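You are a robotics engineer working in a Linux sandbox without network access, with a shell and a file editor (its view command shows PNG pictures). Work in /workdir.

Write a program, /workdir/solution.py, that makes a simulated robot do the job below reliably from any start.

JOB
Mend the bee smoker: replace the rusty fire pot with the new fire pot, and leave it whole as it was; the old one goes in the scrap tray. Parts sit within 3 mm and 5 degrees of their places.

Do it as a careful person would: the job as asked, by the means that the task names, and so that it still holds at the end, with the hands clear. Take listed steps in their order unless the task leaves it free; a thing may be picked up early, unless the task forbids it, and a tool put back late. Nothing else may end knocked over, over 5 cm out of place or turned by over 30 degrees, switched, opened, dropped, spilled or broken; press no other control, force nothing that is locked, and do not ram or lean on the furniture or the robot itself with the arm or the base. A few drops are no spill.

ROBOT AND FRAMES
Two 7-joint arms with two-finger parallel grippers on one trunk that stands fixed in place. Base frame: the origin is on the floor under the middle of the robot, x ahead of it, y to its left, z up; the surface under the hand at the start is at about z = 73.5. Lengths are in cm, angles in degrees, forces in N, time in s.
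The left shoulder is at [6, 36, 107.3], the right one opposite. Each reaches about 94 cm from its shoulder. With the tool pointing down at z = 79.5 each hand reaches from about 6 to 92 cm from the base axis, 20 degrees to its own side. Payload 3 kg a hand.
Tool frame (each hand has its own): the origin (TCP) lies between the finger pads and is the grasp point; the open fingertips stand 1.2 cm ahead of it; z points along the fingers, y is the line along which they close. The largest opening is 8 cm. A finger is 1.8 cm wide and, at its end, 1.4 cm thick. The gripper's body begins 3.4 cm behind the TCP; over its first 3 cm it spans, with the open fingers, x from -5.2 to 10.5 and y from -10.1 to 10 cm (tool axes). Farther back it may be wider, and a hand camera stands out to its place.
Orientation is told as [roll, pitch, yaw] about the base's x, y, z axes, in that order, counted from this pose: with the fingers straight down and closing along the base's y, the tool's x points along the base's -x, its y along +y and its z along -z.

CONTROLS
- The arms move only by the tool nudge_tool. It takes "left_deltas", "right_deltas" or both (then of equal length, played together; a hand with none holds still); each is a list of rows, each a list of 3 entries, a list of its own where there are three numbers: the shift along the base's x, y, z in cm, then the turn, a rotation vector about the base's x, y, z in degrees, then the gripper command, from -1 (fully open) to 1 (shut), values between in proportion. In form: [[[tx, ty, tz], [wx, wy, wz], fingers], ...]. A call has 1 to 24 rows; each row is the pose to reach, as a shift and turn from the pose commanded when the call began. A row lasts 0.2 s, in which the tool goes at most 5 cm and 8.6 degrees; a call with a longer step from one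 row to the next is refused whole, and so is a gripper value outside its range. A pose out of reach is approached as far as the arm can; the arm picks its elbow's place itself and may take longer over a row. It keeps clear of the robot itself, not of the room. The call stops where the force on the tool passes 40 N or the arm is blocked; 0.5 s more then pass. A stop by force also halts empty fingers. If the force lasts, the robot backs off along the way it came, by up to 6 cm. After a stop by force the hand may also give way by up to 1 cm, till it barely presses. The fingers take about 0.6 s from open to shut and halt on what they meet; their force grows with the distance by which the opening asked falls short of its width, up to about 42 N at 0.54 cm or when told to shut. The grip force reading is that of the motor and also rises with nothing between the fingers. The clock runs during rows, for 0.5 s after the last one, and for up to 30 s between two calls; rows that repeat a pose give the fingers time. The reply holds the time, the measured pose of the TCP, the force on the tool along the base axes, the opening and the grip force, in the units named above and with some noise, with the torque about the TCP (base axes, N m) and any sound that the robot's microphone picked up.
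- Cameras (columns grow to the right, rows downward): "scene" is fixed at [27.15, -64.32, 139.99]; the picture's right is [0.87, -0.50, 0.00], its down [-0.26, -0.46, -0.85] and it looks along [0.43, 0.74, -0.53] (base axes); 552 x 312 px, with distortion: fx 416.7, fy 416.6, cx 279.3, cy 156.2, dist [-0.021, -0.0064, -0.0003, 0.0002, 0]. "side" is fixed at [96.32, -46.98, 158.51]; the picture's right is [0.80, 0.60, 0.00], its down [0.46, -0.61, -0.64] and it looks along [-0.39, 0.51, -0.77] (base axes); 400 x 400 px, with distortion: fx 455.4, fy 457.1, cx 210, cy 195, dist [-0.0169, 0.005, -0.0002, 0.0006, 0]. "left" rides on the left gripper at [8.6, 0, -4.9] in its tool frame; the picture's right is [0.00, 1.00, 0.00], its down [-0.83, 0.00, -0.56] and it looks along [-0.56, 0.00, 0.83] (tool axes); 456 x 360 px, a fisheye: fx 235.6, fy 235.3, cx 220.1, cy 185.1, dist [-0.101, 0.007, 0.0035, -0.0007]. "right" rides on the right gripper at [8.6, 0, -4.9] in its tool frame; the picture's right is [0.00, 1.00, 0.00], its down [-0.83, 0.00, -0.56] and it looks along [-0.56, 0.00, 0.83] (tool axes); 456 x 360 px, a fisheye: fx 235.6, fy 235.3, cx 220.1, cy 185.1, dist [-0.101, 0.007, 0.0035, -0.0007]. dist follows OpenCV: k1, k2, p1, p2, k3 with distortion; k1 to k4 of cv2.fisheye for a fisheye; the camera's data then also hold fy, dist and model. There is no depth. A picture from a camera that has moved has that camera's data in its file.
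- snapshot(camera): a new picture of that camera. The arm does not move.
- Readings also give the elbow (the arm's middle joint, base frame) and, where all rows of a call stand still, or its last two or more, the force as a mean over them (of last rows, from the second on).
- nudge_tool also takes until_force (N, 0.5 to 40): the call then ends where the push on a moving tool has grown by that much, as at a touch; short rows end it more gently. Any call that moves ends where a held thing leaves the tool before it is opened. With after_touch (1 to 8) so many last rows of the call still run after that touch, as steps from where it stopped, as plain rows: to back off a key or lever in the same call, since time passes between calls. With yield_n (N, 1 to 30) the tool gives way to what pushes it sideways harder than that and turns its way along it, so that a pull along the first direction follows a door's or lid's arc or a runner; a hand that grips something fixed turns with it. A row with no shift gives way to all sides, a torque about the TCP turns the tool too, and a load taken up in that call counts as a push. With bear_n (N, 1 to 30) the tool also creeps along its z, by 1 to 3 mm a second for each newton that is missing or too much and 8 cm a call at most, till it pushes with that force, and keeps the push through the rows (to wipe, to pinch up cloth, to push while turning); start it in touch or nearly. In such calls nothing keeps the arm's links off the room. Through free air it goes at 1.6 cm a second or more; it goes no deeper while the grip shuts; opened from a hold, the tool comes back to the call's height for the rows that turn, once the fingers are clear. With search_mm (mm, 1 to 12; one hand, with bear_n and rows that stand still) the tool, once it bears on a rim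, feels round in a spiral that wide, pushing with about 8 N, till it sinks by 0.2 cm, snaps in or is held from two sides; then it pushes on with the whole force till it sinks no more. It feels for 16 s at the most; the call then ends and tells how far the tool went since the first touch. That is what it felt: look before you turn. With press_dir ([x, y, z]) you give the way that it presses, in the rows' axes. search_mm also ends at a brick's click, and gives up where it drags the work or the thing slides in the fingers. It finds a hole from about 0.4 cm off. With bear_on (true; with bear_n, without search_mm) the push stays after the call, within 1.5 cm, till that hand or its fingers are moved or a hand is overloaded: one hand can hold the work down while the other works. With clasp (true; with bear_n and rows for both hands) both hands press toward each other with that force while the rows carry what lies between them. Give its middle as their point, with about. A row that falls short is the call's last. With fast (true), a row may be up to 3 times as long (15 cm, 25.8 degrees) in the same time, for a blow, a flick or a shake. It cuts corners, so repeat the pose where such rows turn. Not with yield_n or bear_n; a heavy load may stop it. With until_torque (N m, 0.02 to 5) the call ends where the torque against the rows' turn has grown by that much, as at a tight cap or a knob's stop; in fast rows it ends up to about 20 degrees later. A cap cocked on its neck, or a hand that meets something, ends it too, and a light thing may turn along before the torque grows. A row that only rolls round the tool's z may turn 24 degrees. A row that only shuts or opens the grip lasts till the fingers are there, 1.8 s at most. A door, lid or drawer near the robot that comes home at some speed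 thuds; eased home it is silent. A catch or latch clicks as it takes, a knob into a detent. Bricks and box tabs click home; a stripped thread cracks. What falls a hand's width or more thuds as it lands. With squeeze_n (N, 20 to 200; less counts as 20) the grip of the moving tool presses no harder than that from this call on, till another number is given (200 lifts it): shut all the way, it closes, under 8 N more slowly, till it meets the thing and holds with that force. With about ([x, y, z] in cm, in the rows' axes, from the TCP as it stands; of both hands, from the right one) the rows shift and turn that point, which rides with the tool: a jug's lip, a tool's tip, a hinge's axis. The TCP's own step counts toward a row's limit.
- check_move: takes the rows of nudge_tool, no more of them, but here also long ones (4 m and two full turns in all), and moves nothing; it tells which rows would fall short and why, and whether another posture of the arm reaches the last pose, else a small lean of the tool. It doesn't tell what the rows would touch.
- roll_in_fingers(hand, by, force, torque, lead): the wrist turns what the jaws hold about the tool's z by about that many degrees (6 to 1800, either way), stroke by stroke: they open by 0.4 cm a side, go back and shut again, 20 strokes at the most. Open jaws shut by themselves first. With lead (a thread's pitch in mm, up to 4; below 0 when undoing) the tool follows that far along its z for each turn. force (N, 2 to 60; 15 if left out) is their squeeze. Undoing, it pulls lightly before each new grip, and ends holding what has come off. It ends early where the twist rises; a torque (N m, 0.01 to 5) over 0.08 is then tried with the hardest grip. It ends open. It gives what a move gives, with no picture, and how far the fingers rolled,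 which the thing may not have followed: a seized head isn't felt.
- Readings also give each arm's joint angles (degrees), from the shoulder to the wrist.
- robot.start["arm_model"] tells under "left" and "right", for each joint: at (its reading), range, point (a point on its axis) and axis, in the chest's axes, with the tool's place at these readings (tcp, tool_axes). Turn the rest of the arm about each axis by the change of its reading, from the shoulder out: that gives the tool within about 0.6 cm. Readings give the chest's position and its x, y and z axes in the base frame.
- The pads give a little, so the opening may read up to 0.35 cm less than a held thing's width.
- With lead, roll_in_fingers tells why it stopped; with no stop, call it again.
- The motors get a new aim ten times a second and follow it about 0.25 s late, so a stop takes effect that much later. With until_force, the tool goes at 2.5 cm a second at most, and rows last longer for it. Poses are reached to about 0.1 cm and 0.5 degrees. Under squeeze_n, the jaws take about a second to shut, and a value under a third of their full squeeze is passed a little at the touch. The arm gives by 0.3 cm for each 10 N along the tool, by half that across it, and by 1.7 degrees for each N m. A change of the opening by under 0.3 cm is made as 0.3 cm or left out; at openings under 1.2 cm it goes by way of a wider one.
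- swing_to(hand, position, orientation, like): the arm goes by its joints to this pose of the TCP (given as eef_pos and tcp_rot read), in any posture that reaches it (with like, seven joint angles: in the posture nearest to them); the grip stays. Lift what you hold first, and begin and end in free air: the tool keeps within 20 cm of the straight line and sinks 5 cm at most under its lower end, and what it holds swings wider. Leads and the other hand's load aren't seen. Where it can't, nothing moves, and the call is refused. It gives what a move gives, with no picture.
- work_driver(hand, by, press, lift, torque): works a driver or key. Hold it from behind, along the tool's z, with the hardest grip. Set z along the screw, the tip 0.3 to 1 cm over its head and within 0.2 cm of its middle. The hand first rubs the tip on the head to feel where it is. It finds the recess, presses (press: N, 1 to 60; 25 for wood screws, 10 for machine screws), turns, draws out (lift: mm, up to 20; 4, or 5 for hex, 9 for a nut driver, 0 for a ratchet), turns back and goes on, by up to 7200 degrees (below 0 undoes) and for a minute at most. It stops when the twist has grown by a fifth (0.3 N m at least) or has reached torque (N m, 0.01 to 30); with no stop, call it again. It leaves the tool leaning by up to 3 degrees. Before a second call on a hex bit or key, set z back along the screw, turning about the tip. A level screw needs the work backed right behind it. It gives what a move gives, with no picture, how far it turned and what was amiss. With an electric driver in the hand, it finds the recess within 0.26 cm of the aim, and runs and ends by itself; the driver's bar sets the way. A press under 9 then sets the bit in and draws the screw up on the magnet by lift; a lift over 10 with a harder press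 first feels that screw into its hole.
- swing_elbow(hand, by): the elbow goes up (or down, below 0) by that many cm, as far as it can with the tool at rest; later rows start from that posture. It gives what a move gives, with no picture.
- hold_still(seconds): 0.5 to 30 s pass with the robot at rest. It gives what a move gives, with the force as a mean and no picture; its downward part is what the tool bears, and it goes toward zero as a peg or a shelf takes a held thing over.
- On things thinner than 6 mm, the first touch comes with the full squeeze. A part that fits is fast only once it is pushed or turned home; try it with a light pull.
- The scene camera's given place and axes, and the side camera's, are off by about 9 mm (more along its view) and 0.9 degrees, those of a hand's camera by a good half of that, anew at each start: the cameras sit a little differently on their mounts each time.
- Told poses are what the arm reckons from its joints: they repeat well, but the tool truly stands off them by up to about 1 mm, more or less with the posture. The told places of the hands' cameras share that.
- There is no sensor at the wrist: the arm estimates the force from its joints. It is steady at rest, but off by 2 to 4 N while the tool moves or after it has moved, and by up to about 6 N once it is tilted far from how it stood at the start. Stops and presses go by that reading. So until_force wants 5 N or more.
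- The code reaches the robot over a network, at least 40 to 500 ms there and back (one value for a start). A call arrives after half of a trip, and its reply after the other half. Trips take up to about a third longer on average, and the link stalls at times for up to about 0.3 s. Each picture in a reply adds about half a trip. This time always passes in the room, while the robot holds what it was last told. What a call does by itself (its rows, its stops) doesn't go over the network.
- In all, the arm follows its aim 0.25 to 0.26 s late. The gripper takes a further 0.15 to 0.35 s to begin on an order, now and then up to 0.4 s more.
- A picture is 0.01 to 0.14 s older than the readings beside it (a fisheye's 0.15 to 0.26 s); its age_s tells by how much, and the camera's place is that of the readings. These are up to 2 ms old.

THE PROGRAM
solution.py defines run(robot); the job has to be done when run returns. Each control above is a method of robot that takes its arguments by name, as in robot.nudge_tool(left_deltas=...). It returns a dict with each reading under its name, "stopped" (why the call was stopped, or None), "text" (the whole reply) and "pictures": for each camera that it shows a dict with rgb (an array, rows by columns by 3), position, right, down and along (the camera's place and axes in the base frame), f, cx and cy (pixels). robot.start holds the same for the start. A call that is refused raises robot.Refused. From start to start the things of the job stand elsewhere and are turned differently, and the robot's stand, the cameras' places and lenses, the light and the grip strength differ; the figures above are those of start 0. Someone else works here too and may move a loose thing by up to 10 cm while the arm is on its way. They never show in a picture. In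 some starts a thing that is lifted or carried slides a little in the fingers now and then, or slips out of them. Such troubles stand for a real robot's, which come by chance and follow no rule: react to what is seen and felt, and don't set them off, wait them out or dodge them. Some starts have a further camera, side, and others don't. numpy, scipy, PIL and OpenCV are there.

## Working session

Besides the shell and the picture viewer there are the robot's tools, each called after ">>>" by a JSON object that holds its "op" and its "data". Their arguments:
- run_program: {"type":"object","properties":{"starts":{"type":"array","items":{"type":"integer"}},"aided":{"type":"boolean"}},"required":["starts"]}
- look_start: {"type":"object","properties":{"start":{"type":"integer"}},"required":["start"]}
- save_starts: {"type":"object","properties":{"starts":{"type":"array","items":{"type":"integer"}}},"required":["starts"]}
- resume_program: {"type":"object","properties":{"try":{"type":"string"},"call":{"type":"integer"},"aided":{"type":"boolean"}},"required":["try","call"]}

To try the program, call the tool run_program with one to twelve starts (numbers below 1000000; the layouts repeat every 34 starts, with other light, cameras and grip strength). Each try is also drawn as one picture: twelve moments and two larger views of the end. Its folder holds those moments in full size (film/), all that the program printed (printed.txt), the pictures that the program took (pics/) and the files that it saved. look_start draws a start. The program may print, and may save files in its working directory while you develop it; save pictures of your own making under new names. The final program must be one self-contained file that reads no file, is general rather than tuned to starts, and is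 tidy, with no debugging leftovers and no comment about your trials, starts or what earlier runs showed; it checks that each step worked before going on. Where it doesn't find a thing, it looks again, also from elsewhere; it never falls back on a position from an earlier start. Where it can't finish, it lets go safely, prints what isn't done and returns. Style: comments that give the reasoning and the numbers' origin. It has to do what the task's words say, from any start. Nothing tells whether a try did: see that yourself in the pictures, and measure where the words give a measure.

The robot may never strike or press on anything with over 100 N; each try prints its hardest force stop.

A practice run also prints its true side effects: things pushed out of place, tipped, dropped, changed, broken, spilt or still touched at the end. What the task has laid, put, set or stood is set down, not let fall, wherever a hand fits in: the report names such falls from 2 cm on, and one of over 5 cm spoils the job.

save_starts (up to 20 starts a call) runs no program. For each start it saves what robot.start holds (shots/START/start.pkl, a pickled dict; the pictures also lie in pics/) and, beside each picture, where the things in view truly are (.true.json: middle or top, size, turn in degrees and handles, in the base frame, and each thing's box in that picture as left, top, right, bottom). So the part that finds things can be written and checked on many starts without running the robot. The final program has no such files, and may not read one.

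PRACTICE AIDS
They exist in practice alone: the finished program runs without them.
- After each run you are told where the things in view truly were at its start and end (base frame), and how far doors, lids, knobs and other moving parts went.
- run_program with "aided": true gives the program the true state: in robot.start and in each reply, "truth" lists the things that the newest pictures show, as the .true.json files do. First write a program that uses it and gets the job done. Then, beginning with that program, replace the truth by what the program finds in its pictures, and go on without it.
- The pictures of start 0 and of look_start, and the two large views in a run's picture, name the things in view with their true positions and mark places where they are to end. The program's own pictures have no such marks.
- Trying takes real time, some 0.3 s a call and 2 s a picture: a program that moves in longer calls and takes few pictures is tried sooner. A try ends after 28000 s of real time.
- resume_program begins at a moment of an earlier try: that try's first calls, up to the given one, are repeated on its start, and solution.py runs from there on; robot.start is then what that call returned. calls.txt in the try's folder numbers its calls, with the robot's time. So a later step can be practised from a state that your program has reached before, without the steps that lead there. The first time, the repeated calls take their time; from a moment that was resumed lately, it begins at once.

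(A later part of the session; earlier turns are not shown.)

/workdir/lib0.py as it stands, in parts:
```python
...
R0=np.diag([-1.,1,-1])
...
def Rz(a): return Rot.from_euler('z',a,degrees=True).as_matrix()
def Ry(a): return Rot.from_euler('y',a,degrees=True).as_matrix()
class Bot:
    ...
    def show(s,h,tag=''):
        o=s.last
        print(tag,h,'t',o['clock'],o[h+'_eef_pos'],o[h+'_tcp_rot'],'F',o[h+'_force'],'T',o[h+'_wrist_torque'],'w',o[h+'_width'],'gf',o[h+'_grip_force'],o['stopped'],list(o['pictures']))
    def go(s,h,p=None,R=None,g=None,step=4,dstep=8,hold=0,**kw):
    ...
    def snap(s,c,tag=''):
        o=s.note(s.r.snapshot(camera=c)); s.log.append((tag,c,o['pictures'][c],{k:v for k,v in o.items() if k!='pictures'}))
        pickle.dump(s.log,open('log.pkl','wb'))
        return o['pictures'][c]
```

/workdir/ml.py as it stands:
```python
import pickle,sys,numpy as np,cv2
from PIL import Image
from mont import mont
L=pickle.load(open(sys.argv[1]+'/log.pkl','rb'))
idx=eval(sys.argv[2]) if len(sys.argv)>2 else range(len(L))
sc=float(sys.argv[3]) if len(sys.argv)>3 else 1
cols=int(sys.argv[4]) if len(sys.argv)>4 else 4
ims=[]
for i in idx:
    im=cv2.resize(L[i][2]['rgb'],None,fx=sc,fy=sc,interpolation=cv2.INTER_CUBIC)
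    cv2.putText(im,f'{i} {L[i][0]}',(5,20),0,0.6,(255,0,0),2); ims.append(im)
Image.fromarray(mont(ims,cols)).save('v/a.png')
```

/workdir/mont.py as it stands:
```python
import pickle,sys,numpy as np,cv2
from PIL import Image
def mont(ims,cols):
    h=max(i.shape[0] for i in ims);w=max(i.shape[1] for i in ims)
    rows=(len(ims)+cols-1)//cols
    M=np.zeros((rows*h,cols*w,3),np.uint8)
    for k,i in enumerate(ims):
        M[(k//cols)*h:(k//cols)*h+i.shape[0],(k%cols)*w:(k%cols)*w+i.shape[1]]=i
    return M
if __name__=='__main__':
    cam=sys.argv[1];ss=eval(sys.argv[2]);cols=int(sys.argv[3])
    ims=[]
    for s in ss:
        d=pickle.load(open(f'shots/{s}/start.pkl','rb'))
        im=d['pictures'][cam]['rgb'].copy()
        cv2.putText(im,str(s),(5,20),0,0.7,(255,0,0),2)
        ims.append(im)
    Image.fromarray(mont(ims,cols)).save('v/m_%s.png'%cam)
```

>>> {"op": "run_program", "data": {"starts": [19], "aided": true}}

```text
start 19: the program ran to its end; ended at 34 s after 34 calls; force stops 0; side effects: porch smoker pot is still touched; porch smoker nozzle is still touched; picture: runs/005_start19/film.png
truly, at the start (base frame, cm): bee smoker middle [69.6, -11.0, 79.9], turned -89.0 degrees; new fire pot middle [66.7, -32.9, 80.7], turned -101.0 degrees; smoker nozzle middle [69.5, -7.0, 91.0], turned -89.0 degrees; porch scrap top [75.4, 13.1, 73.9], turned -64.0 degrees; scrap tray middle [75.4, 13.1, 75.0], turned -64.0 degrees
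truly, at the end (base frame, cm): bee smoker middle [70.6, -5.7, 79.9], turned -89.0 degrees; new fire pot middle [66.5, -32.9, 80.8], turned -101.0 degrees; smoker nozzle middle [69.5, -6.9, 97.0], turned -89.0 degrees; rusty fire pot middle [70.8, -2.0, 81.1], turned -84.0 degrees; porch scrap top [75.4, 13.1, 73.9], turned -64.0 degrees; smoker leaflet middle [104.5, -14.8, 86.8], turned -109.0 degrees; scrap tray middle [75.4, 13.1, 75.0], turned -64.0 degrees
.62] [0.0, 0.0, -89.0] F [-0.4, -0.4, -5.6] T [0.18, 0.08, -0.3] w 2.3 gf 40.7 None []
 right t 29.2 [70.25, -19.61, 89.2] [-1.0, -37.5, 91.6] F [1.8, -0.9, 0.8] T [-0.07, -0.08, 0.15] w 0.0 gf 32.0 None []
: [[1.0, 0.0, -0.0001], [0.0, 1.0, 0.0], [0.0001, 0.0, 1.0]]
go left t 30.4 [69.51, -8.44, 98.07] [0.0, 0.0, -89.0] F [-0.4, -0.4, -5.2] T [0.11, 0.03, -0.27] w 2.3 gf 41.7 None []
 right t 30.4 [70.25, -19.61, 89.2] [-1.0, -37.5, 91.6] F [1.8, -0.9, 0.8] T [-0.08, -0.08, 0.14] w 0.0 gf 31.5 None []
: [[1.0, 0.0, -0.0001], [0.0, 1.0, 0.0], [0.0001, 0.0, 1.0]]
go left t 31.6 [69.62, -8.47, 98.55] [0.0, 0.1, -89.0] F [-1.1, -0.4, -6.6] T [-0.02, 0.02, -0.2] w 2.3 gf 41.1 None []
 right t 31.6 [70.25, -19.61, 89.21] [-1.0, -37.5, 91.6] F [1.6, -1.0, 1.2] T [-0.04, -0.08, 0.12] w 0.0 gf 31.6 None []
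: [[1.0, 0.0, -0.0001], [0.0, 1.0, 0.0], [0.0001, 0.0, 1.0]]
go left t 32.7 [69.57, -8.43, 99.56] [0.0, 0.1, -89.0] F [-1.0, 0.1, -6.0] T [-0.07, 0.06, -0.19] w 2.3 gf 40.4 None []
 right t 32.7 [70.25, -19.62, 89.21] [-1.0, -37.5, 91.6] F [1.7, -1.2, 1.0] T [-0.03, -0.07, 0.14] w 0.0 gf 31.8 None []
: [[1.0, 0.0, -0.0001], [0.0, 1.0, 0.0], [0.0001, 0.0, 1.0]]
go left t 33.9 [69.56, -8.46, 101.58] [0.0, -0.2, -89.0] F [-0.3, -0.4, 0.1] T [0.0, 0.15, -0.17] w 2.3 gf 40.9 None []
 right t 33.9 [70.24, -19.64, 89.2] [-1.0, -37.5, 91.6] F [1.6, -1.2, 0.9] T [-0.1, -0.06, 0.16] w 0.0 gf 31.5 None []
: [[1.0, 0.0, 0.0], [0.0, 1.0, 0.0], [0.0, 0.0, 1.0]]
heard: pop
{'bee smoker': {'name': 'bee smoker', 'centre': [70.6, -5.7, 79.9], 'size': [15.3, 7.8, 12.8], 'yaw': -89.0, 'tilt': 0, 'foot_top_z': [73.5, 86.3]}, 'new fire pot': {'name': 'new fire pot', 'centre': [66.5, -32.9, 80.8], 'size': [5.9, 5.9, 14.5], 'yaw': -101.0, 'tilt': 0, 'foot_top_z': [73.5, 88.0]}, 'smoker nozzle': {'name': 'smoker nozzle', 'centre': [69.5, -6.9, 97.0], 'size': [9.2, 8.0, 12.0], 'yaw': -89.0, 'tilt': 1, 'foot_top_z': [90.9, 103.0]}, 'porch scrap': {'name': 'porch scrap', 'top': [75.4, 13.1, 73.9], 'size': [18.2, 12.2], 'yaw': -64.0}, 'scrap tray': {'name': 'scrap tray', 'centre': [75.4, 13.1, 75.0], 'size': [19.0, 13.0, 3.0], 'yaw': -64.0, 'tilt': 0, 'foot_top_z': [73.5, 76.5]}, 'smoker leaflet': {'name': 'smoker leaflet', 'centre': [104.5, -14.8, 86.8], 'size': [42.0, 19.3, 26.5], 'yaw': -109.0, 'tilt': 0, 'foot_top_z': [73.5, 100.0]}, 'rusty fire pot': {'name': 'rusty fire pot', 'centre': [70.8, -2.0, 81.1], 'size': [5.9, 5.9, 14.5], 'yaw': -84.0, 'tilt': 0, 'foot_top_z': [73.9, 88.4]}}
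```

```bash
cd /workdir; grep -v "^{" runs/005_start19/printed.txt | cut -c1-330 | grep -v "^left\|^chest\|^: "; python3 ml.py runs/005_start19 "range(13)" 1 4
```

```text
go right t 2.6 [79.94, -12.05, 104.04] [-0.2, -19.7, -19.0] F [-0.8, 0.4, 1.3] T [-0.04, -0.12, -0.11] w 7.99 gf 0.1 None []
go right t 6.2 [69.76, -20.08, 102.25] [-0.1, -44.9, 90.9] F [1.4, -1.4, -1.6] T [0.19, -0.07, 0.12] w 7.99 gf 0.0 None []
go right t 7.6 [70.02, -19.91, 89.59] [-0.7, -39.7, 91.4] F [1.7, 1.8, 28.2] T [-3.16, 0.1, 0.14] w 7.99 gf 0.0 None []
go right t 9.0 [70.22, -19.54, 89.2] [-0.9, -36.8, 91.5] F [0.7, -0.3, 0.1] T [-0.01, -0.15, 0.14] w 7.99 gf 0.1 stopped in row 2 (right hand): the force on the tool changed by as much as was asked; the commanded pose now lies on the row's line, as far along as the tool got []
go right t 11.6 [70.28, -19.61, 89.19] [-1.0, -37.3, 91.6] F [2.2, -0.8, 1.5] T [-0.25, -0.02, 0.38] w 0.0 gf 31.7 None []
go left t 14.7 [69.55, -8.5, 103.99] [0.0, -0.3, -89.2] F [-0.7, 1.4, 0.2] T [-0.2, 0.02, -0.17] w 4.39 gf 0.1 None []
go left t 16.0 [69.59, -8.49, 95.58] [0.0, -0.1, -89.0] F [-0.5, 1.0, -1.2] T [-0.04, 0.02, -0.18] w 4.39 gf 0.0 None []
go left t 18.3 [69.61, -8.48, 95.66] [-0.1, -0.2, -89.0] F [0.6, 1.1, 1.4] T [-0.04, 0.0, -0.27] w 2.3 gf 41.0 None []
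taken
go left t 19.7 [69.6, -8.48, 95.66] [-0.1, -0.2, -89.0] F [0.2, 0.9, -3.6] T [-0.06, -0.02, -0.27] w 2.3 gf 41.3 None []
 right t 19.7 [70.25, -19.61, 89.2] [-1.0, -37.5, 91.6] F [1.8, -1.0, 0.8] T [-0.08, -0.09, 0.14] w 0.0 gf 31.6 None []
go left t 20.9 [69.59, -8.45, 95.78] [-0.1, 0.0, -89.0] F [-0.4, 1.1, -5.5] T [0.13, 0.02, -0.24] w 2.3 gf 41.4 None []
 right t 20.9 [70.25, -19.61, 89.2] [-1.0, -37.5, 91.6] F [1.8, -0.8, 0.8] T [-0.09, -0.09, 0.14] w 0.0 gf 31.8 None []
go left t 22.1 [69.56, -8.44, 96.07] [0.0, 0.0, -89.0] F [-0.6, 1.0, -5.9] T [0.14, -0.03, -0.22] w 2.3 gf 41.2 None []
 right t 22.1 [70.25, -19.61, 89.2] [-1.0, -37.5, 91.6] F [1.8, -0.9, 0.8] T [-0.08, -0.09, 0.14] w 0.0 gf 32.5 None []
go left t 23.3 [69.57, -8.42, 96.4] [0.0, 0.0, -89.0] F [-0.8, 0.6, -5.3] T [-0.14, -0.07, -0.22] w 2.3 gf 40.6 None []
 right t 23.3 [70.25, -19.61, 89.2] [-1.0, -37.5, 91.6] F [1.8, -0.9, 0.8] T [-0.09, -0.1, 0.14] w 0.0 gf 31.9 None []
go left t 24.5 [69.54, -8.47, 96.57] [0.0, 0.0, -89.0] F [-1.0, 0.1, -5.1] T [-0.06, 0.0, -0.2] w 2.3 gf 40.8 None []
 right t 24.5 [70.25, -19.61, 89.2] [-1.0, -37.5, 91.6] F [1.8, -1.0, 0.9] T [-0.08, -0.1, 0.14] w 0.0 gf 31.9 None []
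go left t 25.7 [69.55, -8.44, 96.81] [0.0, 0.0, -89.0] F [-1.4, 0.3, -5.3] T [-0.01, 0.02, -0.17] w 2.3 gf 40.8 None []
 right t 25.7 [70.25, -19.61, 89.2] [-1.0, -37.5, 91.6] F [1.8, -0.9, 0.8] T [-0.07, -0.08, 0.14] w 0.0 gf 31.8 None []
go left t 26.9 [69.55, -8.43, 96.96] [0.0, 0.0, -89.0] F [-1.0, 0.4, -5.2] T [-0.08, 0.13, -0.21] w 2.3 gf 41.1 None []
 right t 26.9 [70.25, -19.61, 89.2] [-1.0, -37.5, 91.6] F [1.8, -0.9, 0.9] T [-0.08, -0.09, 0.14] w 0.0 gf 32.3 None []
go left t 28.0 [69.6, -8.4, 97.24] [0.0, 0.0, -89.0] F [-0.4, -0.4, -4.7] T [0.06, 0.16, -0.21] w 2.3 gf 41.1 None []
 right t 28.0 [70.25, -19.61, 89.2] [-1.0, -37.5, 91.6] F [1.7, -0.9, 0.8] T [-0.08, -0.09, 0.14] w 0.0 gf 31.8 None []
go left t 29.2 [69.51, -8.48, 97.62] [0.0, 0.0, -89.0] F [-0.4, -0.4, -5.6] T [0.18, 0.08, -0.3] w 2.3 gf 40.7 None []
 right t 29.2 [70.25, -19.61, 89.2] [-1.0, -37.5, 91.6] F [1.8, -0.9, 0.8] T [-0.07, -0.08, 0.15] w 0.0 gf 32.0 None []
go left t 30.4 [69.51, -8.44, 98.07] [0.0, 0.0, -89.0] F [-0.4, -0.4, -5.2] T [0.11, 0.03, -0.27] w 2.3 gf 41.7 None []
 right t 30.4 [70.25, -19.61, 89.2] [-1.0, -37.5, 91.6] F [1.8, -0.9, 0.8] T [-0.08, -0.08, 0.14] w 0.0 gf 31.5 None []
go left t 31.6 [69.62, -8.47, 98.55] [0.0, 0.1, -89.0] F [-1.1, -0.4, -6.6] T [-0.02, 0.02, -0.2] w 2.3 gf 41.1 None []
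 right t 31.6 [70.25, -19.61, 89.21] [-1.0, -37.5, 91.6] F [1.6, -1.0, 1.2] T [-0.04, -0.08, 0.12] w 0.0 gf 31.6 None []
go left t 32.7 [69.57, -8.43, 99.56] [0.0, 0.1, -89.0] F [-1.0, 0.1, -6.0] T [-0.07, 0.06, -0.19] w 2.3 gf 40.4 None []
 right t 32.7 [70.25, -19.62, 89.21] [-1.0, -37.5, 91.6] F [1.7, -1.2, 1.0] T [-0.03, -0.07, 0.14] w 0.0 gf 31.8 None []
go left t 33.9 [69.56, -8.46, 101.58] [0.0, -0.2, -89.0] F [-0.3, -0.4, 0.1] T [0.0, 0.15, -0.17] w 2.3 gf 40.9 None []
 right t 33.9 [70.24, -19.64, 89.2] [-1.0, -37.5, 91.6] F [1.6, -1.2, 0.9] T [-0.1, -0.06, 0.16] w 0.0 gf 31.5 None []
heard: pop
```

View /workdir/v/a.png

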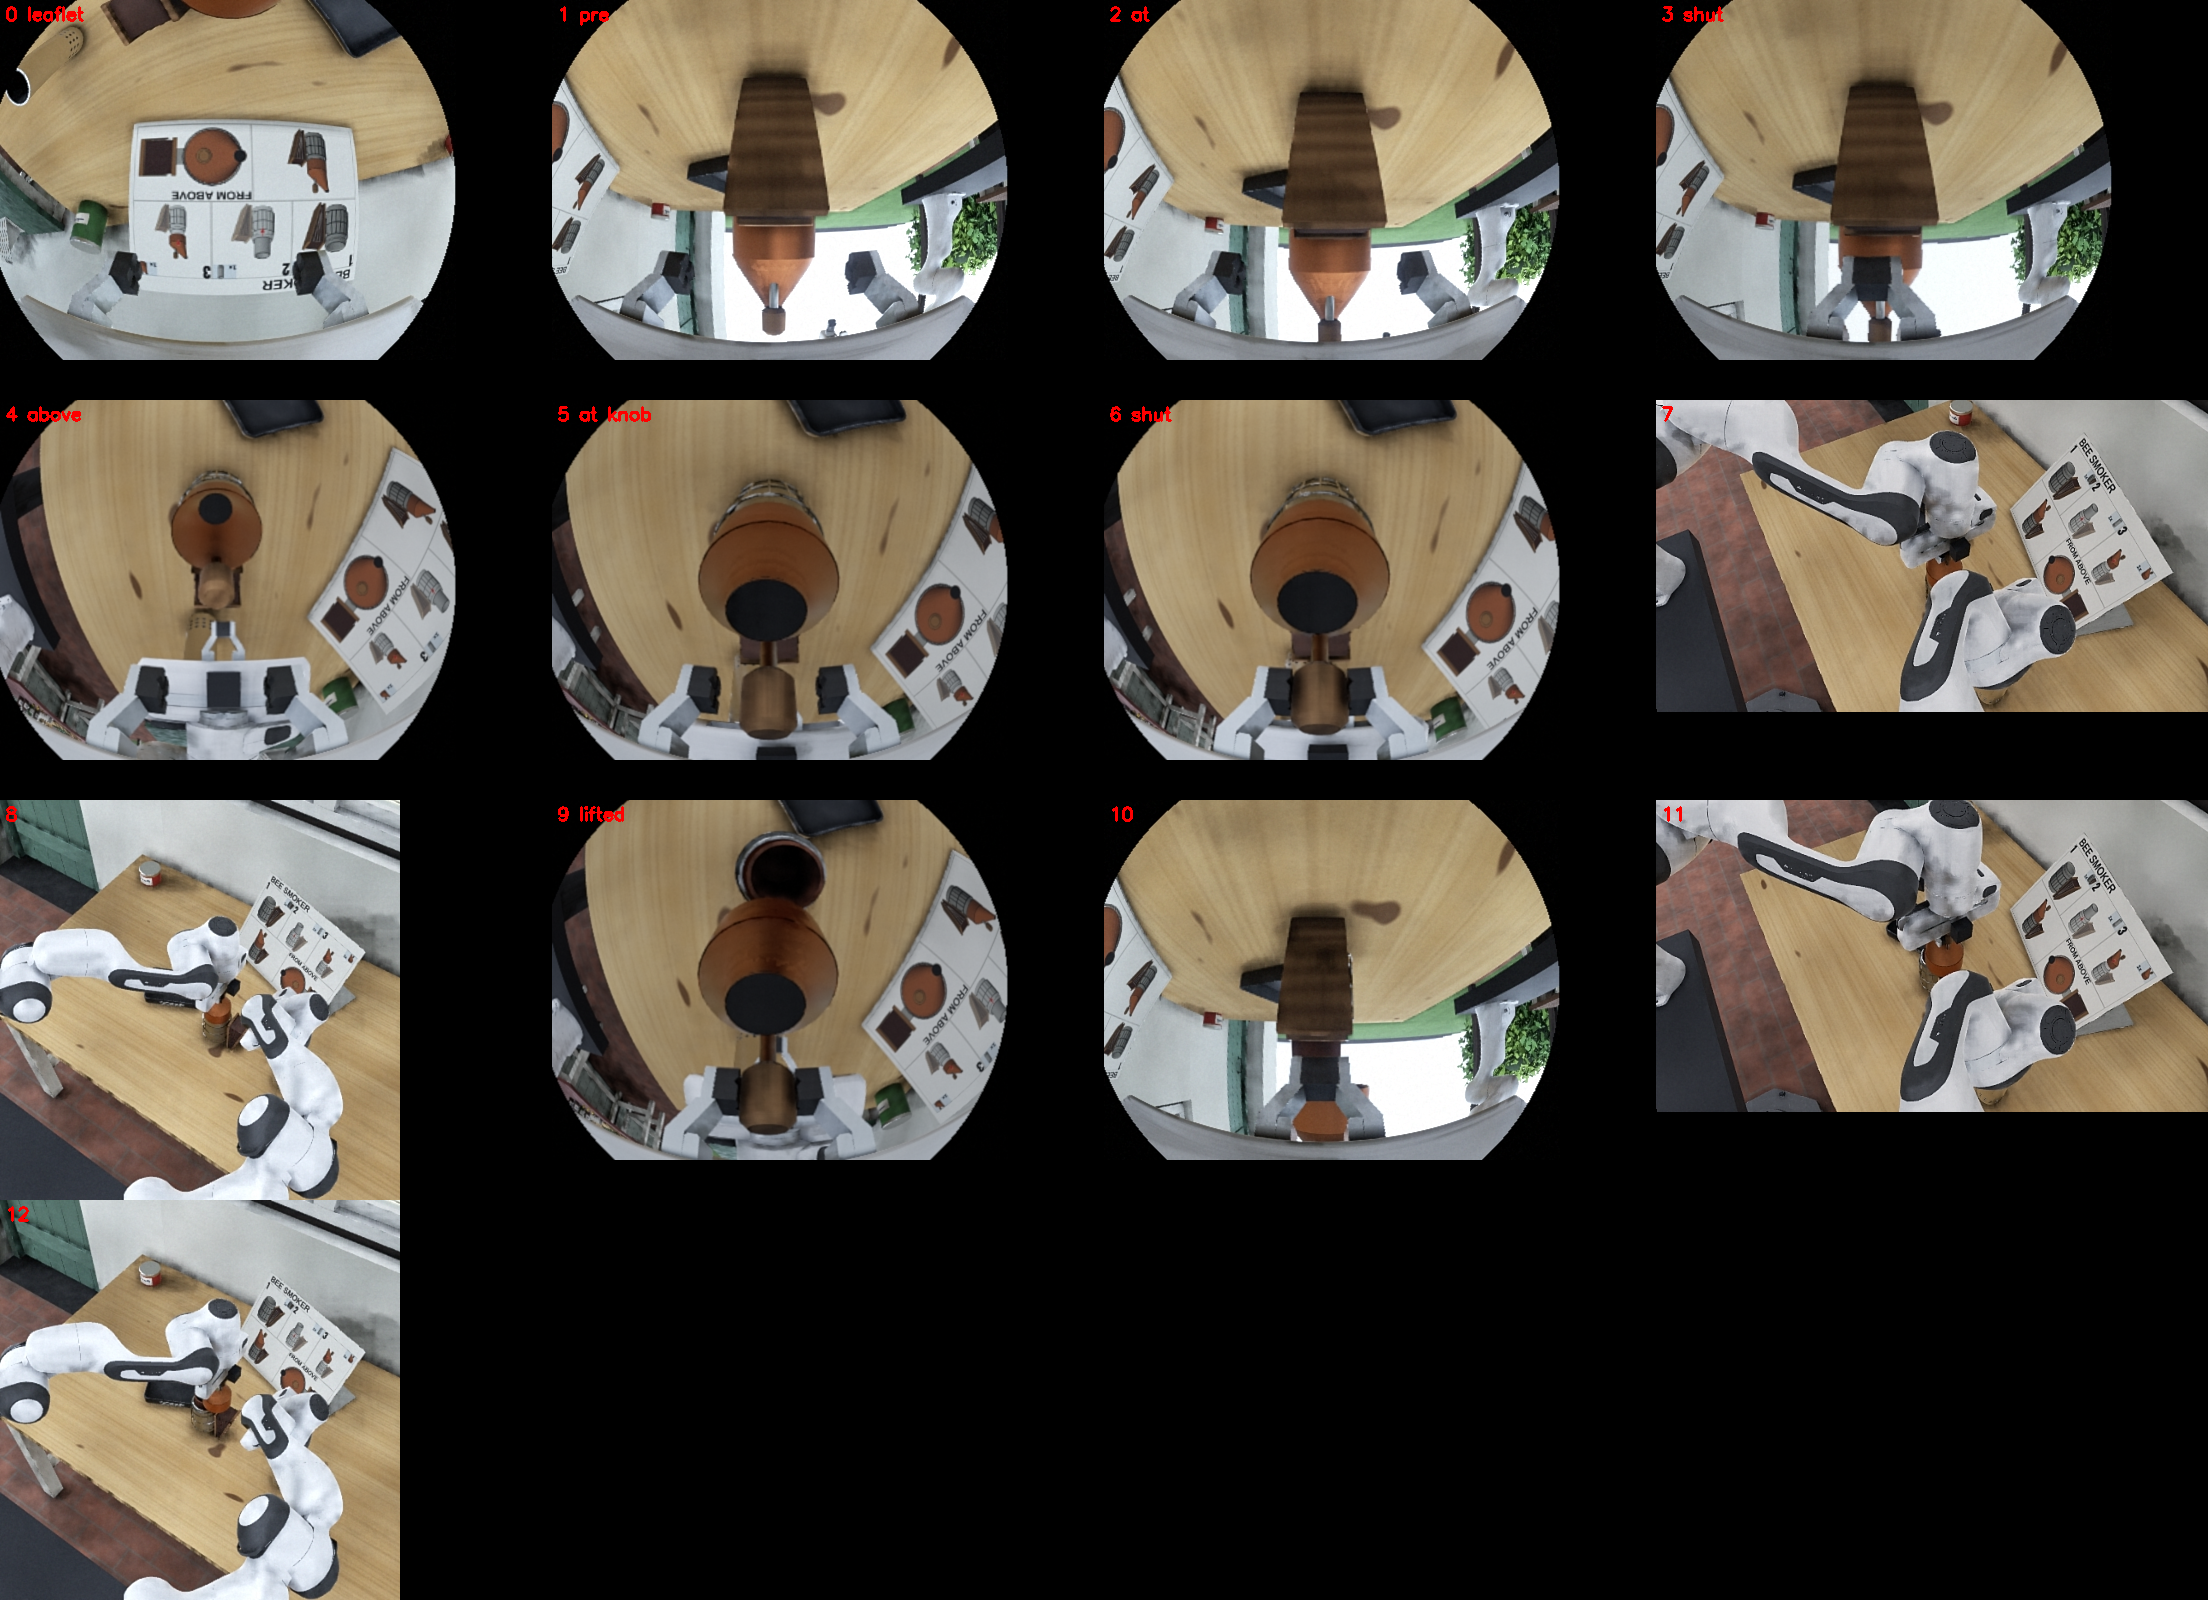

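```bash
cd /workdir; cat > e3.py <<'E'
def run(robot):
    b=Bot(robot)
    T=b.truth
    sm=T['bee smoker']; yaw=sm['yaw']; ex=Rz(yaw)[:,0]
    c=np.array(sm['centre'])-3.75*ex; c[2]=0
    k=c+1.2*ex
    R=Rz(yaw+180)@Ry(-45)@R0
    hp=c+9.3*ex+[0,0,84]
    b.go('right',hp-R[:,2]*6+[0,0,14],R)
    b.go('right',hp-R[:,2]*6,R); b.snap('right','pre')
    b.go('right',hp,R,step=1,until_force=8); b.snap('right','at')
    b.go('right',g=1,hold=5); b.snap('right','shut')
    h='left'
    R=Rz(yaw+45)@R0
    b.go(h,k+[0,0,104],R,g=-0.1); b.snap(h,'above')
    b.go(h,k+[0,0,95.6]); b.snap(h,'at knob')
    b.go(h,g=1,hold=5); b.snap(h,'shut'); print(b.last['text'])
    b.snap('scene'); b.snap('side')
    for dz in (0.1,0.2,.3,.4,.5,0.6,.8,1,1.2,1.4,1.7,2,2.5,3,4,6):
        o=b.go(h,k+[0,0,95.6+dz],hold=2); b.show('right'); print(o['text'].split('chest axes')[-1][-200:])
    b.snap(h,'lifted'); b.snap('right'); b.snap('scene'); b.snap('side')
    print(b.truth)
    for dz in (3,2,1.5,1,.8,.6,.4,.2,0,-.1,-.2,-.3,-.4,-.5,-.6,-.8,-1):
        o=b.go(h,k+[0,0,95.6+dz],hold=2); b.show('right'); print(o['text'].split('chest axes')[-1][-200:])
    b.snap(h,'back')
    print(b.truth)
    for dz in (0,0.1,0.2,.3,.4,.5,0.6,.8,1,1.2,1.4,1.7,2,2.5,3,4,6):
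        o=b.go(h,k+[0,0,95.6+dz],hold=2); b.show('right'); print(o['text'].split('chest axes')[-1][-200:])
    b.go(h,k+[-10,25,102])
    b.go('right',g=-1,hold=4)
    b.go('right',b.p['right']-6*b.R['right'][:,2]);b.go('right',b.p['right']+[0,0,10])
    R=Rz(20)@R0
    b.go('right',c+[0,0,100],R); b.snap('right','above')
    b.go('right',c+[0,0,93],R); b.snap('right','above')
    b.go('right',c+[0,0,87.7],R); b.snap('right','at')
    b.go('right',g=1,hold=5); b.snap('right','shut')
    for dz in (.3,1,3,8,12,14,16):
        b.go('right',c+[0,0,87.7+dz],R,hold=2)
    b.snap('right','up'); b.snap('scene'); b.snap('side')
    b.go('right',c+[-8,0,104],R); b.snap('right','up')
    b.go('right',c+[-12,0,104],R); b.snap('right','up')
    b.go('right',c+[-12,0,95],R); b.snap('right','up'); b.snap('scene'); b.snap('side')
E
cat lib0.py e3.py > solution.py
```

```text
(no output)
```

>>> {"op": "run_program", "data": {"starts": [9,12], "aided": true}}

```text
start 9: the program ran to its end; ended at 113 s after 100 calls; force stops 0; side effects: porch smoker pot old is still touched; porch smoker nozzle is still touched; picture: runs/006_start9/film.png
truly, at the start (base frame, cm): bee smoker middle [69.2, -4.8, 79.9], turned -111.0 degrees; new fire pot middle [45.3, 2.7, 80.7], turned -54.0 degrees; smoker nozzle middle [70.6, -1.1, 91.0], turned -111.0 degrees; porch scrap top [53.7, 24.9, 73.9], turned -118.0 degrees; scrap tray middle [53.7, 24.9, 75.0], turned -118.0 degrees
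truly, at the end (base frame, cm): bee smoker middle [69.2, -4.8, 79.9], turned -111.0 degrees; new fire pot middle [45.3, 2.7, 80.7], turned -54.0 degrees; smoker nozzle middle [60.8, 23.9, 97.3], turned -111.0 degrees; rusty fire pot middle [58.3, -1.5, 88.5], turned -109.0 degrees; porch scrap top [53.7, 24.9, 73.9], turned -118.0 degrees; scrap tray middle [53.7, 24.9, 75.0], turned -118.0 degrees; smoker leaflet middle [93.5, -0.9, 86.8], turned -82.0 degrees
0, 0.0], [0.0001, 0.0, 1.0]]
go left t 85.0 [70.1, -2.4, 101.59] [0.1, -0.1, -65.9] F [-0.2, 0.4, -1.3] T [0.04, 0.04, 0.05] w 2.22 gf 31.9 None []
 right t 85.0 [67.21, -9.94, 83.93] [0.2, -44.9, 68.8] F [1.2, -0.3, 1.5] T [-0.17, 0.27, 0.12] w 5.74 gf 32.2 None []
: [[1.0, 0.0, -0.0001], [0.0, 1.0, 0.0], [0.0001, 0.0, 1.0]]
go left t 87.0 [60.07, 22.61, 102.03] [0.2, -0.1, -65.9] F [-0.7, -1.3, -0.8] T [0.31, -0.14, 0.09] w 2.22 gf 32.2 None []
go right t 88.9 [67.2, -9.98, 83.94] [0.1, -45.1, 68.9] F [0.9, -0.5, 1.4] T [-0.1, 0.06, 0.19] w 7.95 gf 0.0 None []
go right t 89.9 [65.65, -13.92, 88.22] [0.2, -45.1, 68.8] F [1.4, 0.5, -1.0] T [-0.09, 0.01, 0.04] w 7.95 gf 0.1 None []
go right t 91.2 [65.68, -13.95, 98.15] [0.3, -45.0, 68.7] F [1.1, -0.4, 0.7] T [-0.11, 0.16, 0.13] w 7.95 gf 0.1 None []
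go right t 93.7 [70.59, -1.36, 100.04] [0.1, 0.2, 19.8] F [-0.5, -1.2, 1.0] T [-0.06, -0.08, -0.05] w 7.95 gf 0.1 None []
go right t 95.0 [70.54, -1.25, 93.04] [0.0, 0.0, 20.0] F [0.7, 0.5, 0.9] T [-0.23, 0.07, -0.08] w 7.95 gf 0.0 None []
go right t 96.2 [70.54, -1.25, 87.7] [0.0, 0.1, 19.9] F [1.2, -1.0, 1.0] T [-0.07, 0.23, -0.06] w 7.95 gf 0.0 None []
go right t 98.7 [70.53, -1.24, 87.69] [0.0, 0.1, 20.0] F [1.2, -1.2, 0.4] T [0.02, 0.21, -0.08] w 5.89 gf 31.5 None []
go right t 100.2 [70.53, -1.24, 87.95] [0.0, 0.1, 20.0] F [0.2, -1.0, -1.0] T [0.18, 0.12, 0.1] w 5.89 gf 32.5 None []
go right t 101.4 [70.53, -1.26, 88.71] [0.0, 0.1, 20.0] F [-0.4, -0.8, -1.4] T [-0.05, -0.05, -0.17] w 5.89 gf 32.0 None []
go right t 102.7 [70.5, -1.26, 90.68] [0.0, 0.1, 20.0] F [1.2, -0.8, -0.1] T [0.06, 0.14, 0.07] w 5.89 gf 31.8 None []
go right t 104.2 [70.5, -1.27, 95.64] [0.0, 0.1, 20.0] F [-0.4, -0.3, -1.3] T [0.0, -0.1, 0.03] w 5.89 gf 31.7 None []
go right t 105.4 [70.56, -1.28, 99.65] [0.0, 0.1, 20.0] F [0.7, 0.2, -0.1] T [-0.09, 0.12, -0.1] w 5.89 gf 32.2 None []
go right t 106.7 [70.53, -1.26, 101.66] [0.0, 0.1, 20.0] F [0.1, 1.1, -0.3] T [-0.24, -0.05, 0.07] w 5.89 gf 31.7 None []
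go right t 107.9 [70.55, -1.27, 103.64] [0.0, 0.1, 20.0] F [0.9, -0.7, 0.0] T [-0.04, 0.15, -0.03] w 5.89 gf 32.0 None []
go right t 109.8 [62.54, -1.34, 103.9] [-0.1, 0.1, 20.0] F [1.1, -0.7, -1.1] T [0.03, 0.1, -0.05] w 5.89 gf 32.1 None []
go right t 110.9 [58.51, -1.29, 103.92] [-0.1, 0.1, 19.9] F [0.3, 0.0, -0.7] T [-0.07, -0.09, 0.07] w 5.89 gf 32.1 None []
go right t 112.3 [58.59, -1.27, 95.04] [0.0, 0.0, 20.0] F [-0.1, -0.1, 0.4] T [-0.06, -0.06, -0.01] w 5.89 gf 31.5 None []

start 12: the program ran to its end; ended at 127 s after 100 calls; force stops 0; side effects: porch smoker pot old is still touched; porch smoker nozzle is still touched; picture: runs/006_start12/film.png
truly, at the start (base frame, cm): bee smoker middle [66.5, -12.5, 79.9], turned -97.0 degrees; new fire pot middle [44.9, 5.3, 80.7], turned -113.0 degrees; smoker nozzle middle [66.9, -8.5, 91.0], turned -97.0 degrees; porch scrap top [63.7, 12.5, 73.9], turned 156.0 degrees; scrap tray middle [63.7, 12.5, 75.0], turned 156.0 degrees
truly, at the end (base frame, cm): bee smoker middle [66.7, -12.0, 79.9], turned -96.0 degrees; new fire pot middle [44.9, 5.3, 80.7], turned -113.0 degrees; smoker nozzle middle [57.1, 16.6, 97.4], turned -97.0 degrees; rusty fire pot middle [55.1, -8.5, 88.5], turned -94.0 degrees; porch scrap top [63.7, 12.5, 73.9], turned 156.0 degrees; scrap tray middle [63.7, 12.5, 75.0], turned 156.0 degrees; smoker leaflet middle [96.5, 14.6, 86.8], turned -102.0 degrees
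, 1.0, 0.0], [0.0001, 0.0, 1.0]]
go left t 93.3 [66.8, -9.97, 101.65] [0.0, 0.0, -52.0] F [-0.3, -0.6, -0.4] T [0.17, 0.04, -0.07] w 2.22 gf 38.1 None []
 right t 93.3 [65.82, -17.93, 83.88] [0.0, -44.7, 82.9] F [2.3, 1.3, 1.1] T [-0.27, 0.33, 0.31] w 5.79 gf 38.3 None []
: [[1.0, 0.0, -0.0001], [0.0, 1.0, 0.0], [0.0001, 0.0, 1.0]]
go left t 95.5 [56.79, 15.08, 101.98] [0.0, -0.1, -52.0] F [-0.3, 0.2, -1.5] T [-0.06, 0.11, 0.01] w 2.22 gf 37.9 None []
go right t 97.7 [65.83, -17.99, 83.96] [0.0, -45.1, 82.9] F [2.9, 0.2, 0.6] T [0.09, 0.51, 0.39] w 7.99 gf 0.0 None []
go right t 98.9 [65.32, -22.24, 88.26] [0.0, -45.1, 82.9] F [2.1, 2.1, -0.3] T [-0.05, 0.38, 0.32] w 7.99 gf 0.0 None []
go right t 100.3 [65.25, -22.17, 98.25] [0.0, -45.0, 82.9] F [2.7, 1.7, -0.4] T [0.07, 0.49, 0.45] w 7.99 gf 0.0 None []
go right t 103.1 [66.97, -8.84, 99.97] [-0.1, 0.0, 19.8] F [1.2, -1.3, -0.2] T [0.17, 0.3, 0.1] w 7.99 gf 0.0 None []
go right t 104.7 [66.95, -8.8, 93.0] [0.1, -0.1, 19.9] F [1.0, -1.4, 0.3] T [0.13, 0.29, 0.06] w 7.99 gf 0.0 None []
go right t 106.4 [66.99, -8.72, 87.71] [0.1, -0.1, 20.0] F [0.2, -1.8, 0.1] T [0.16, -0.05, 0.13] w 7.99 gf 0.0 None []
go right t 109.4 [66.94, -8.75, 87.72] [0.1, -0.1, 20.0] F [0.2, -1.5, 0.9] T [0.25, 0.04, 0.18] w 5.76 gf 37.8 None []
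go right t 111.3 [66.92, -8.75, 87.98] [0.1, -0.1, 20.0] F [0.2, -0.1, 0.2] T [0.1, 0.14, -0.02] w 5.76 gf 38.3 None []
go right t 112.7 [66.92, -8.77, 88.68] [0.1, -0.1, 20.0] F [0.7, -0.2, -0.1] T [0.14, 0.24, 0.11] w 5.76 gf 38.1 None []
go right t 114.1 [66.92, -8.78, 90.69] [0.1, -0.1, 20.0] F [1.3, -0.9, 0.7] T [0.19, 0.21, -0.07] w 5.76 gf 38.3 None []
go right t 115.7 [66.99, -8.79, 95.72] [0.1, -0.1, 20.0] F [0.7, -1.2, -0.6] T [0.19, 0.25, 0.01] w 5.76 gf 38.2 None []
go right t 117.1 [66.95, -8.8, 99.68] [0.0, -0.1, 20.0] F [0.5, -0.5, -2.2] T [0.07, 0.11, -0.04] w 5.76 gf 38.5 None []
go right t 118.5 [66.95, -8.82, 101.65] [0.1, -0.1, 20.0] F [0.3, -0.5, -0.8] T [0.15, 0.11, 0.2] w 5.76 gf 37.8 None []
go right t 119.9 [66.92, -8.78, 103.71] [0.1, 0.0, 20.0] F [1.1, -0.4, -0.5] T [0.1, 0.16, -0.08] w 5.76 gf 37.5 None []
go right t 122.6 [58.96, -8.73, 103.96] [0.0, -0.1, 20.0] F [1.2, -1.9, -1.9] T [0.3, 0.28, -0.06] w 5.76 gf 37.9 None []
go right t 124.0 [54.95, -8.7, 103.9] [0.0, -0.1, 20.0] F [0.5, 0.7, -1.5] T [0.01, 0.06, 0.05] w 5.76 gf 37.3 None []
go right t 125.9 [54.94, -8.74, 94.97] [0.1, -0.1, 20.0] F [0.4, -0.9, -2.0] T [0.09, 0.15, 0.04] w 5.76 gf 38.5 None []
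```

```bash
cd /workdir; for s in 9 12; do grep -v "^{" runs/006_start$s/printed.txt | grep -v "^left\|^chest\|^: " | head -115 | awk '/^go left/{printf "\nL z %s F %s %s %s",$7,$12,$13,$14; next} /^ right/{printf "  R F %s %s %s",$11,$12,$13; next} /heard/{printf " %s",$0}' | sed -n 4,52p | paste - - ; done; python3 ml.py runs/006_start9 "[0,1,2,3,5,6,7,8,9,10,12,13,14,15,16,17,18,20,21,22]" 1 4
```

```text
L z 95.71] F [-3.5, -0.2, 1.1]	L z 95.7] F [-2.6, -2.4, -0.5]  R F [3.5, -0.5, 1.3]
L z 95.72] F [-2.9, -1.3, -2.1]  R F [4.2, -0.4, 0.9]	L z 95.81] F [-2.0, -1.5, -4.2]  R F [3.4, -0.4, 2.8]
L z 95.89] F [-1.3, -2.7, -3.8]  R F [3.5, 0.7, 2.7]	L z 95.98] F [-1.3, -1.9, -6.1]  R F [3.8, 0.6, 2.4]
L z 96.06] F [-0.8, -1.4, -6.2]  R F [2.8, 0.2, 2.6]	L z 96.26] F [-1.0, -3.2, -6.6]  R F [3.2, 1.2, 2.8]
L z 96.44] F [-1.5, -2.8, -7.2]  R F [3.4, 0.8, 2.7]	L z 96.64] F [-2.5, -2.5, -7.3]  R F [2.9, 1.3, 2.6]
L z 96.99] F [-4.0, -2.3, -6.9]  R F [3.4, 0.5, 1.7]	L z 97.28] F [-3.5, -3.2, -5.9]  R F [3.8, 0.9, 1.2]
L z 97.62] F [-3.9, -3.8, -6.3]  R F [4.1, 1.2, 1.3]	L z 98.02] F [-0.7, -0.3, -1.9]  R F [1.9, -0.1, 1.2] heard: pop
L z 98.59] F [-0.1, -0.7, -2.8]  R F [2.3, 0.0, 1.1]	L z 99.57] F [-0.7, -0.5, -1.4]  R F [2.0, 0.0, 1.2]
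L z 101.55] F [0.0, -1.1, -1.7]  R F [1.8, -0.2, 1.0]	L z 98.57] F [1.1, -1.9, -2.4]  R F [2.2, -0.2, 1.3]
L z 97.57] F [-1.4, -0.9, -1.9]  R F [1.9, -0.3, 1.2]	L z 97.05] F [-0.4, -1.1, -1.8]  R F [2.3, -0.1, 1.0]
L z 96.59] F [-1.5, 1.0, 0.2]  R F [2.6, -0.5, 1.0]	L z 96.46] F [-2.6, -0.8, 2.9]  R F [2.6, -0.3, 1.0]
L z 96.45] F [-2.5, -1.0, 4.9]  R F [3.5, -0.1, 0.9]	L z 96.28] F [-2.8, -2.5, 4.8]  R F [2.7, 0.0, 0.7]
L z 96.2] F [-3.9, -2.1, 7.6]  R F [3.2, -0.1, 0.9]	L z 96.15] F [-4.0, -2.0, 9.9]  R F [3.1, 0.0, 1.0]
L z 96.14] F [-4.1, -2.1, 10.0]  R F [3.2, -0.4, 1.0]	L z 96.1] F [-4.6, -1.8, 11.5]  R F [3.3, -0.3, 0.9]
L z 96.07] F [-4.9, -1.8, 12.6]  R F [3.3, -0.4, 0.7]	L z 96.05] F [-5.0, -1.8, 12.8]  R F [2.9, -0.5, 1.0]
L z 96.0] F [-4.6, -1.7, 11.9]  R F [3.3, 0.1, 0.9]	L z 95.71] F [-4.8, -1.6, 10.7]  R F [3.0, -0.2, 0.9] heard: snap
L z 95.71] F [-5.8, -0.8, 14.1]  R F [3.7, 0.0, 0.9]	L z 95.7] F [-6.7, -0.5, 17.2]  R F [5.2, 0.3, 1.1]
L z 95.68] F [-2.2, -3.1, 1.3]  R F [2.6, 0.5, 0.6]	L z 95.68] F [-1.9, -3.5, 0.5]  R F [2.9, 1.7, 0.8]
L z 95.68] F [-2.0, -1.5, -2.7]  R F [2.5, 1.1, 0.8]	L z 95.71] F [-1.5, -1.7, -5.1]  R F [2.2, 0.7, 0.7]
L z 95.83] F [-2.3, -2.1, -7.5]  R F [2.2, 1.1, 2.6]	L z 95.9] F [-2.9, -2.1, -7.6]  R F [2.7, 1.7, 2.6]
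L z 96.01] F [-2.0, -1.8, -8.6]  R F [2.2, 1.4, 2.4]	L z 96.17] F [-3.7, -3.5, -9.3]  R F [2.7, 1.6, 2.8]
L z 96.35] F [-2.8, -3.1, -8.8]  R F [2.7, 1.7, 2.6]	L z 96.53] F [-2.7, -4.6, -9.1]  R F [2.7, 1.7, 3.0]
L z 96.75] F [-2.0, -3.5, -9.9]  R F [2.7, 2.2, 3.1]	L z 97.17] F [-2.8, -3.0, -6.8]  R F [3.3, 2.1, 1.8]
L z 97.5] F [-3.0, -1.2, -5.7]  R F [3.6, 2.0, 1.8]	L z 98.11] F [-1.5, 0.4, -2.1]  R F [1.3, -0.2, 1.5] heard: pop
L z 98.54] F [0.2, -2.0, -2.0]  R F [1.5, -0.1, 1.6]	
L z 95.63] F [-3.6, -0.7, -0.8]	L z 95.63] F [-3.7, -0.9, -1.1]  R F [3.3, 2.3, 2.0]
L z 95.62] F [-2.2, 0.2, -5.1]  R F [3.0, 2.4, 1.4]	L z 95.69] F [-3.0, -0.7, -7.1]  R F [3.7, 3.3, 3.3]
L z 95.74] F [-2.6, -0.5, -7.5]  R F [3.3, 3.0, 3.9]	L z 95.78] F [-2.1, -0.4, -8.0]  R F [2.8, 2.7, 4.3]
L z 95.92] F [-1.9, -0.2, -8.2]  R F [2.4, 3.2, 4.7]	L z 96.17] F [-2.0, -0.5, -9.1]  R F [2.5, 3.2, 5.1]
L z 96.31] F [-0.6, -1.6, -9.4]  R F [2.2, 3.7, 5.2]	L z 96.57] F [-1.7, -1.7, -9.6]  R F [3.2, 4.0, 5.2]
L z 96.71] F [-1.8, -1.3, -8.7]  R F [3.3, 3.9, 5.0]	L z 97.16] F [-2.1, -0.8, -6.5]  R F [3.5, 4.5, 2.4]
L z 97.45] F [-1.6, -1.7, -6.2]  R F [3.4, 4.6, 2.2]	L z 98.1] F [0.6, 0.1, -1.5]  R F [2.2, 1.4, 0.6] heard: pop
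L z 98.59] F [1.4, 0.9, -1.5]  R F [2.2, 1.5, 0.5]	L z 99.58] F [-0.4, 0.3, -1.7]  R F [2.1, 1.5, 0.5]
L z 101.63] F [-1.3, 0.8, -1.3]  R F [1.9, 1.4, 0.5]	L z 98.61] F [-1.2, 1.0, -1.4]  R F [2.5, 1.2, 0.9]
L z 97.64] F [-1.0, 0.8, -0.7]  R F [2.5, 1.1, 0.8]	L z 97.07] F [-0.7, 0.4, -1.1]  R F [2.6, 1.1, 0.7]
L z 96.68] F [-1.4, -0.3, 0.1]  R F [4.2, 2.9, 1.3]	L z 96.57] F [-1.4, 0.5, 2.5]  R F [4.6, 3.4, 1.1]
L z 96.43] F [-1.8, 1.1, 4.2]  R F [4.3, 3.6, 1.2]	L z 96.23] F [-2.0, 1.0, 5.1]  R F [3.6, 2.4, 2.4]
L z 96.19] F [-2.6, 0.3, 6.1]  R F [3.5, 2.9, 1.2]	L z 96.14] F [-2.3, -0.6, 8.4]  R F [4.3, 2.0, 1.2]
L z 96.06] F [-2.2, 0.6, 10.1]  R F [4.5, 2.5, 1.3]	L z 96.03] F [-2.3, -0.5, 10.9]  R F [3.1, 0.4, 2.9]
L z 95.99] F [-2.7, -0.1, 11.5]  R F [3.8, 0.0, 2.2]	L z 95.97] F [-2.7, 0.0, 11.7]  R F [3.7, -0.2, 2.5]
L z 95.93] F [-2.6, -0.3, 12.8]  R F [3.6, 0.5, 1.2]	L z 95.84] F [-2.4, -0.1, 14.0]  R F [3.6, -0.4, 1.2]
L z 95.64] F [-2.7, -0.3, 13.7]  R F [3.2, -1.7, 2.4] heard: snap	L z 95.59] F [-5.5, 0.8, 15.4]  R F [2.9, -1.5, 2.1]
L z 95.59] F [-2.6, -0.4, 0.4]  R F [3.3, 1.5, 2.3]	L z 95.59] F [-0.9, -1.4, -0.6]  R F [2.9, 3.7, 2.2]
L z 95.6] F [-1.6, -0.7, -4.4]  R F [2.7, 3.3, 2.8]	L z 95.69] F [-0.6, -1.0, -7.1]  R F [2.8, 3.4, 4.2]
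L z 95.74] F [-0.9, -0.3, -7.5]  R F [3.0, 2.9, 4.8]	L z 95.88] F [-0.6, -1.1, -7.4]  R F [2.8, 3.6, 4.8]
L z 95.91] F [-0.5, -0.9, -7.3]  R F [3.1, 3.4, 4.9]	L z 96.16] F [-1.2, -0.4, -7.7]  R F [3.6, 3.5, 4.8]
L z 96.36] F [-0.7, -1.9, -8.6]  R F [3.3, 4.0, 5.4]	L z 96.55] F [-2.2, -1.6, -8.6]  R F [4.2, 4.1, 5.3]
L z 96.65] F [-1.7, -1.5, -8.9]  R F [3.6, 4.2, 5.5]	L z 97.2] F [-1.9, -1.5, -6.4]  R F [4.2, 3.1, 2.4]
L z 97.45] F [-1.7, -2.4, -6.1]  R F [4.6, 3.5, 2.2]	L z 98.12] F [-0.5, 1.2, -1.5]  R F [2.2, 1.3, 1.0] heard: pop
L z 98.57] F [-0.9, 1.4, -1.5]  R F [2.3, 1.2, 0.9]	
```

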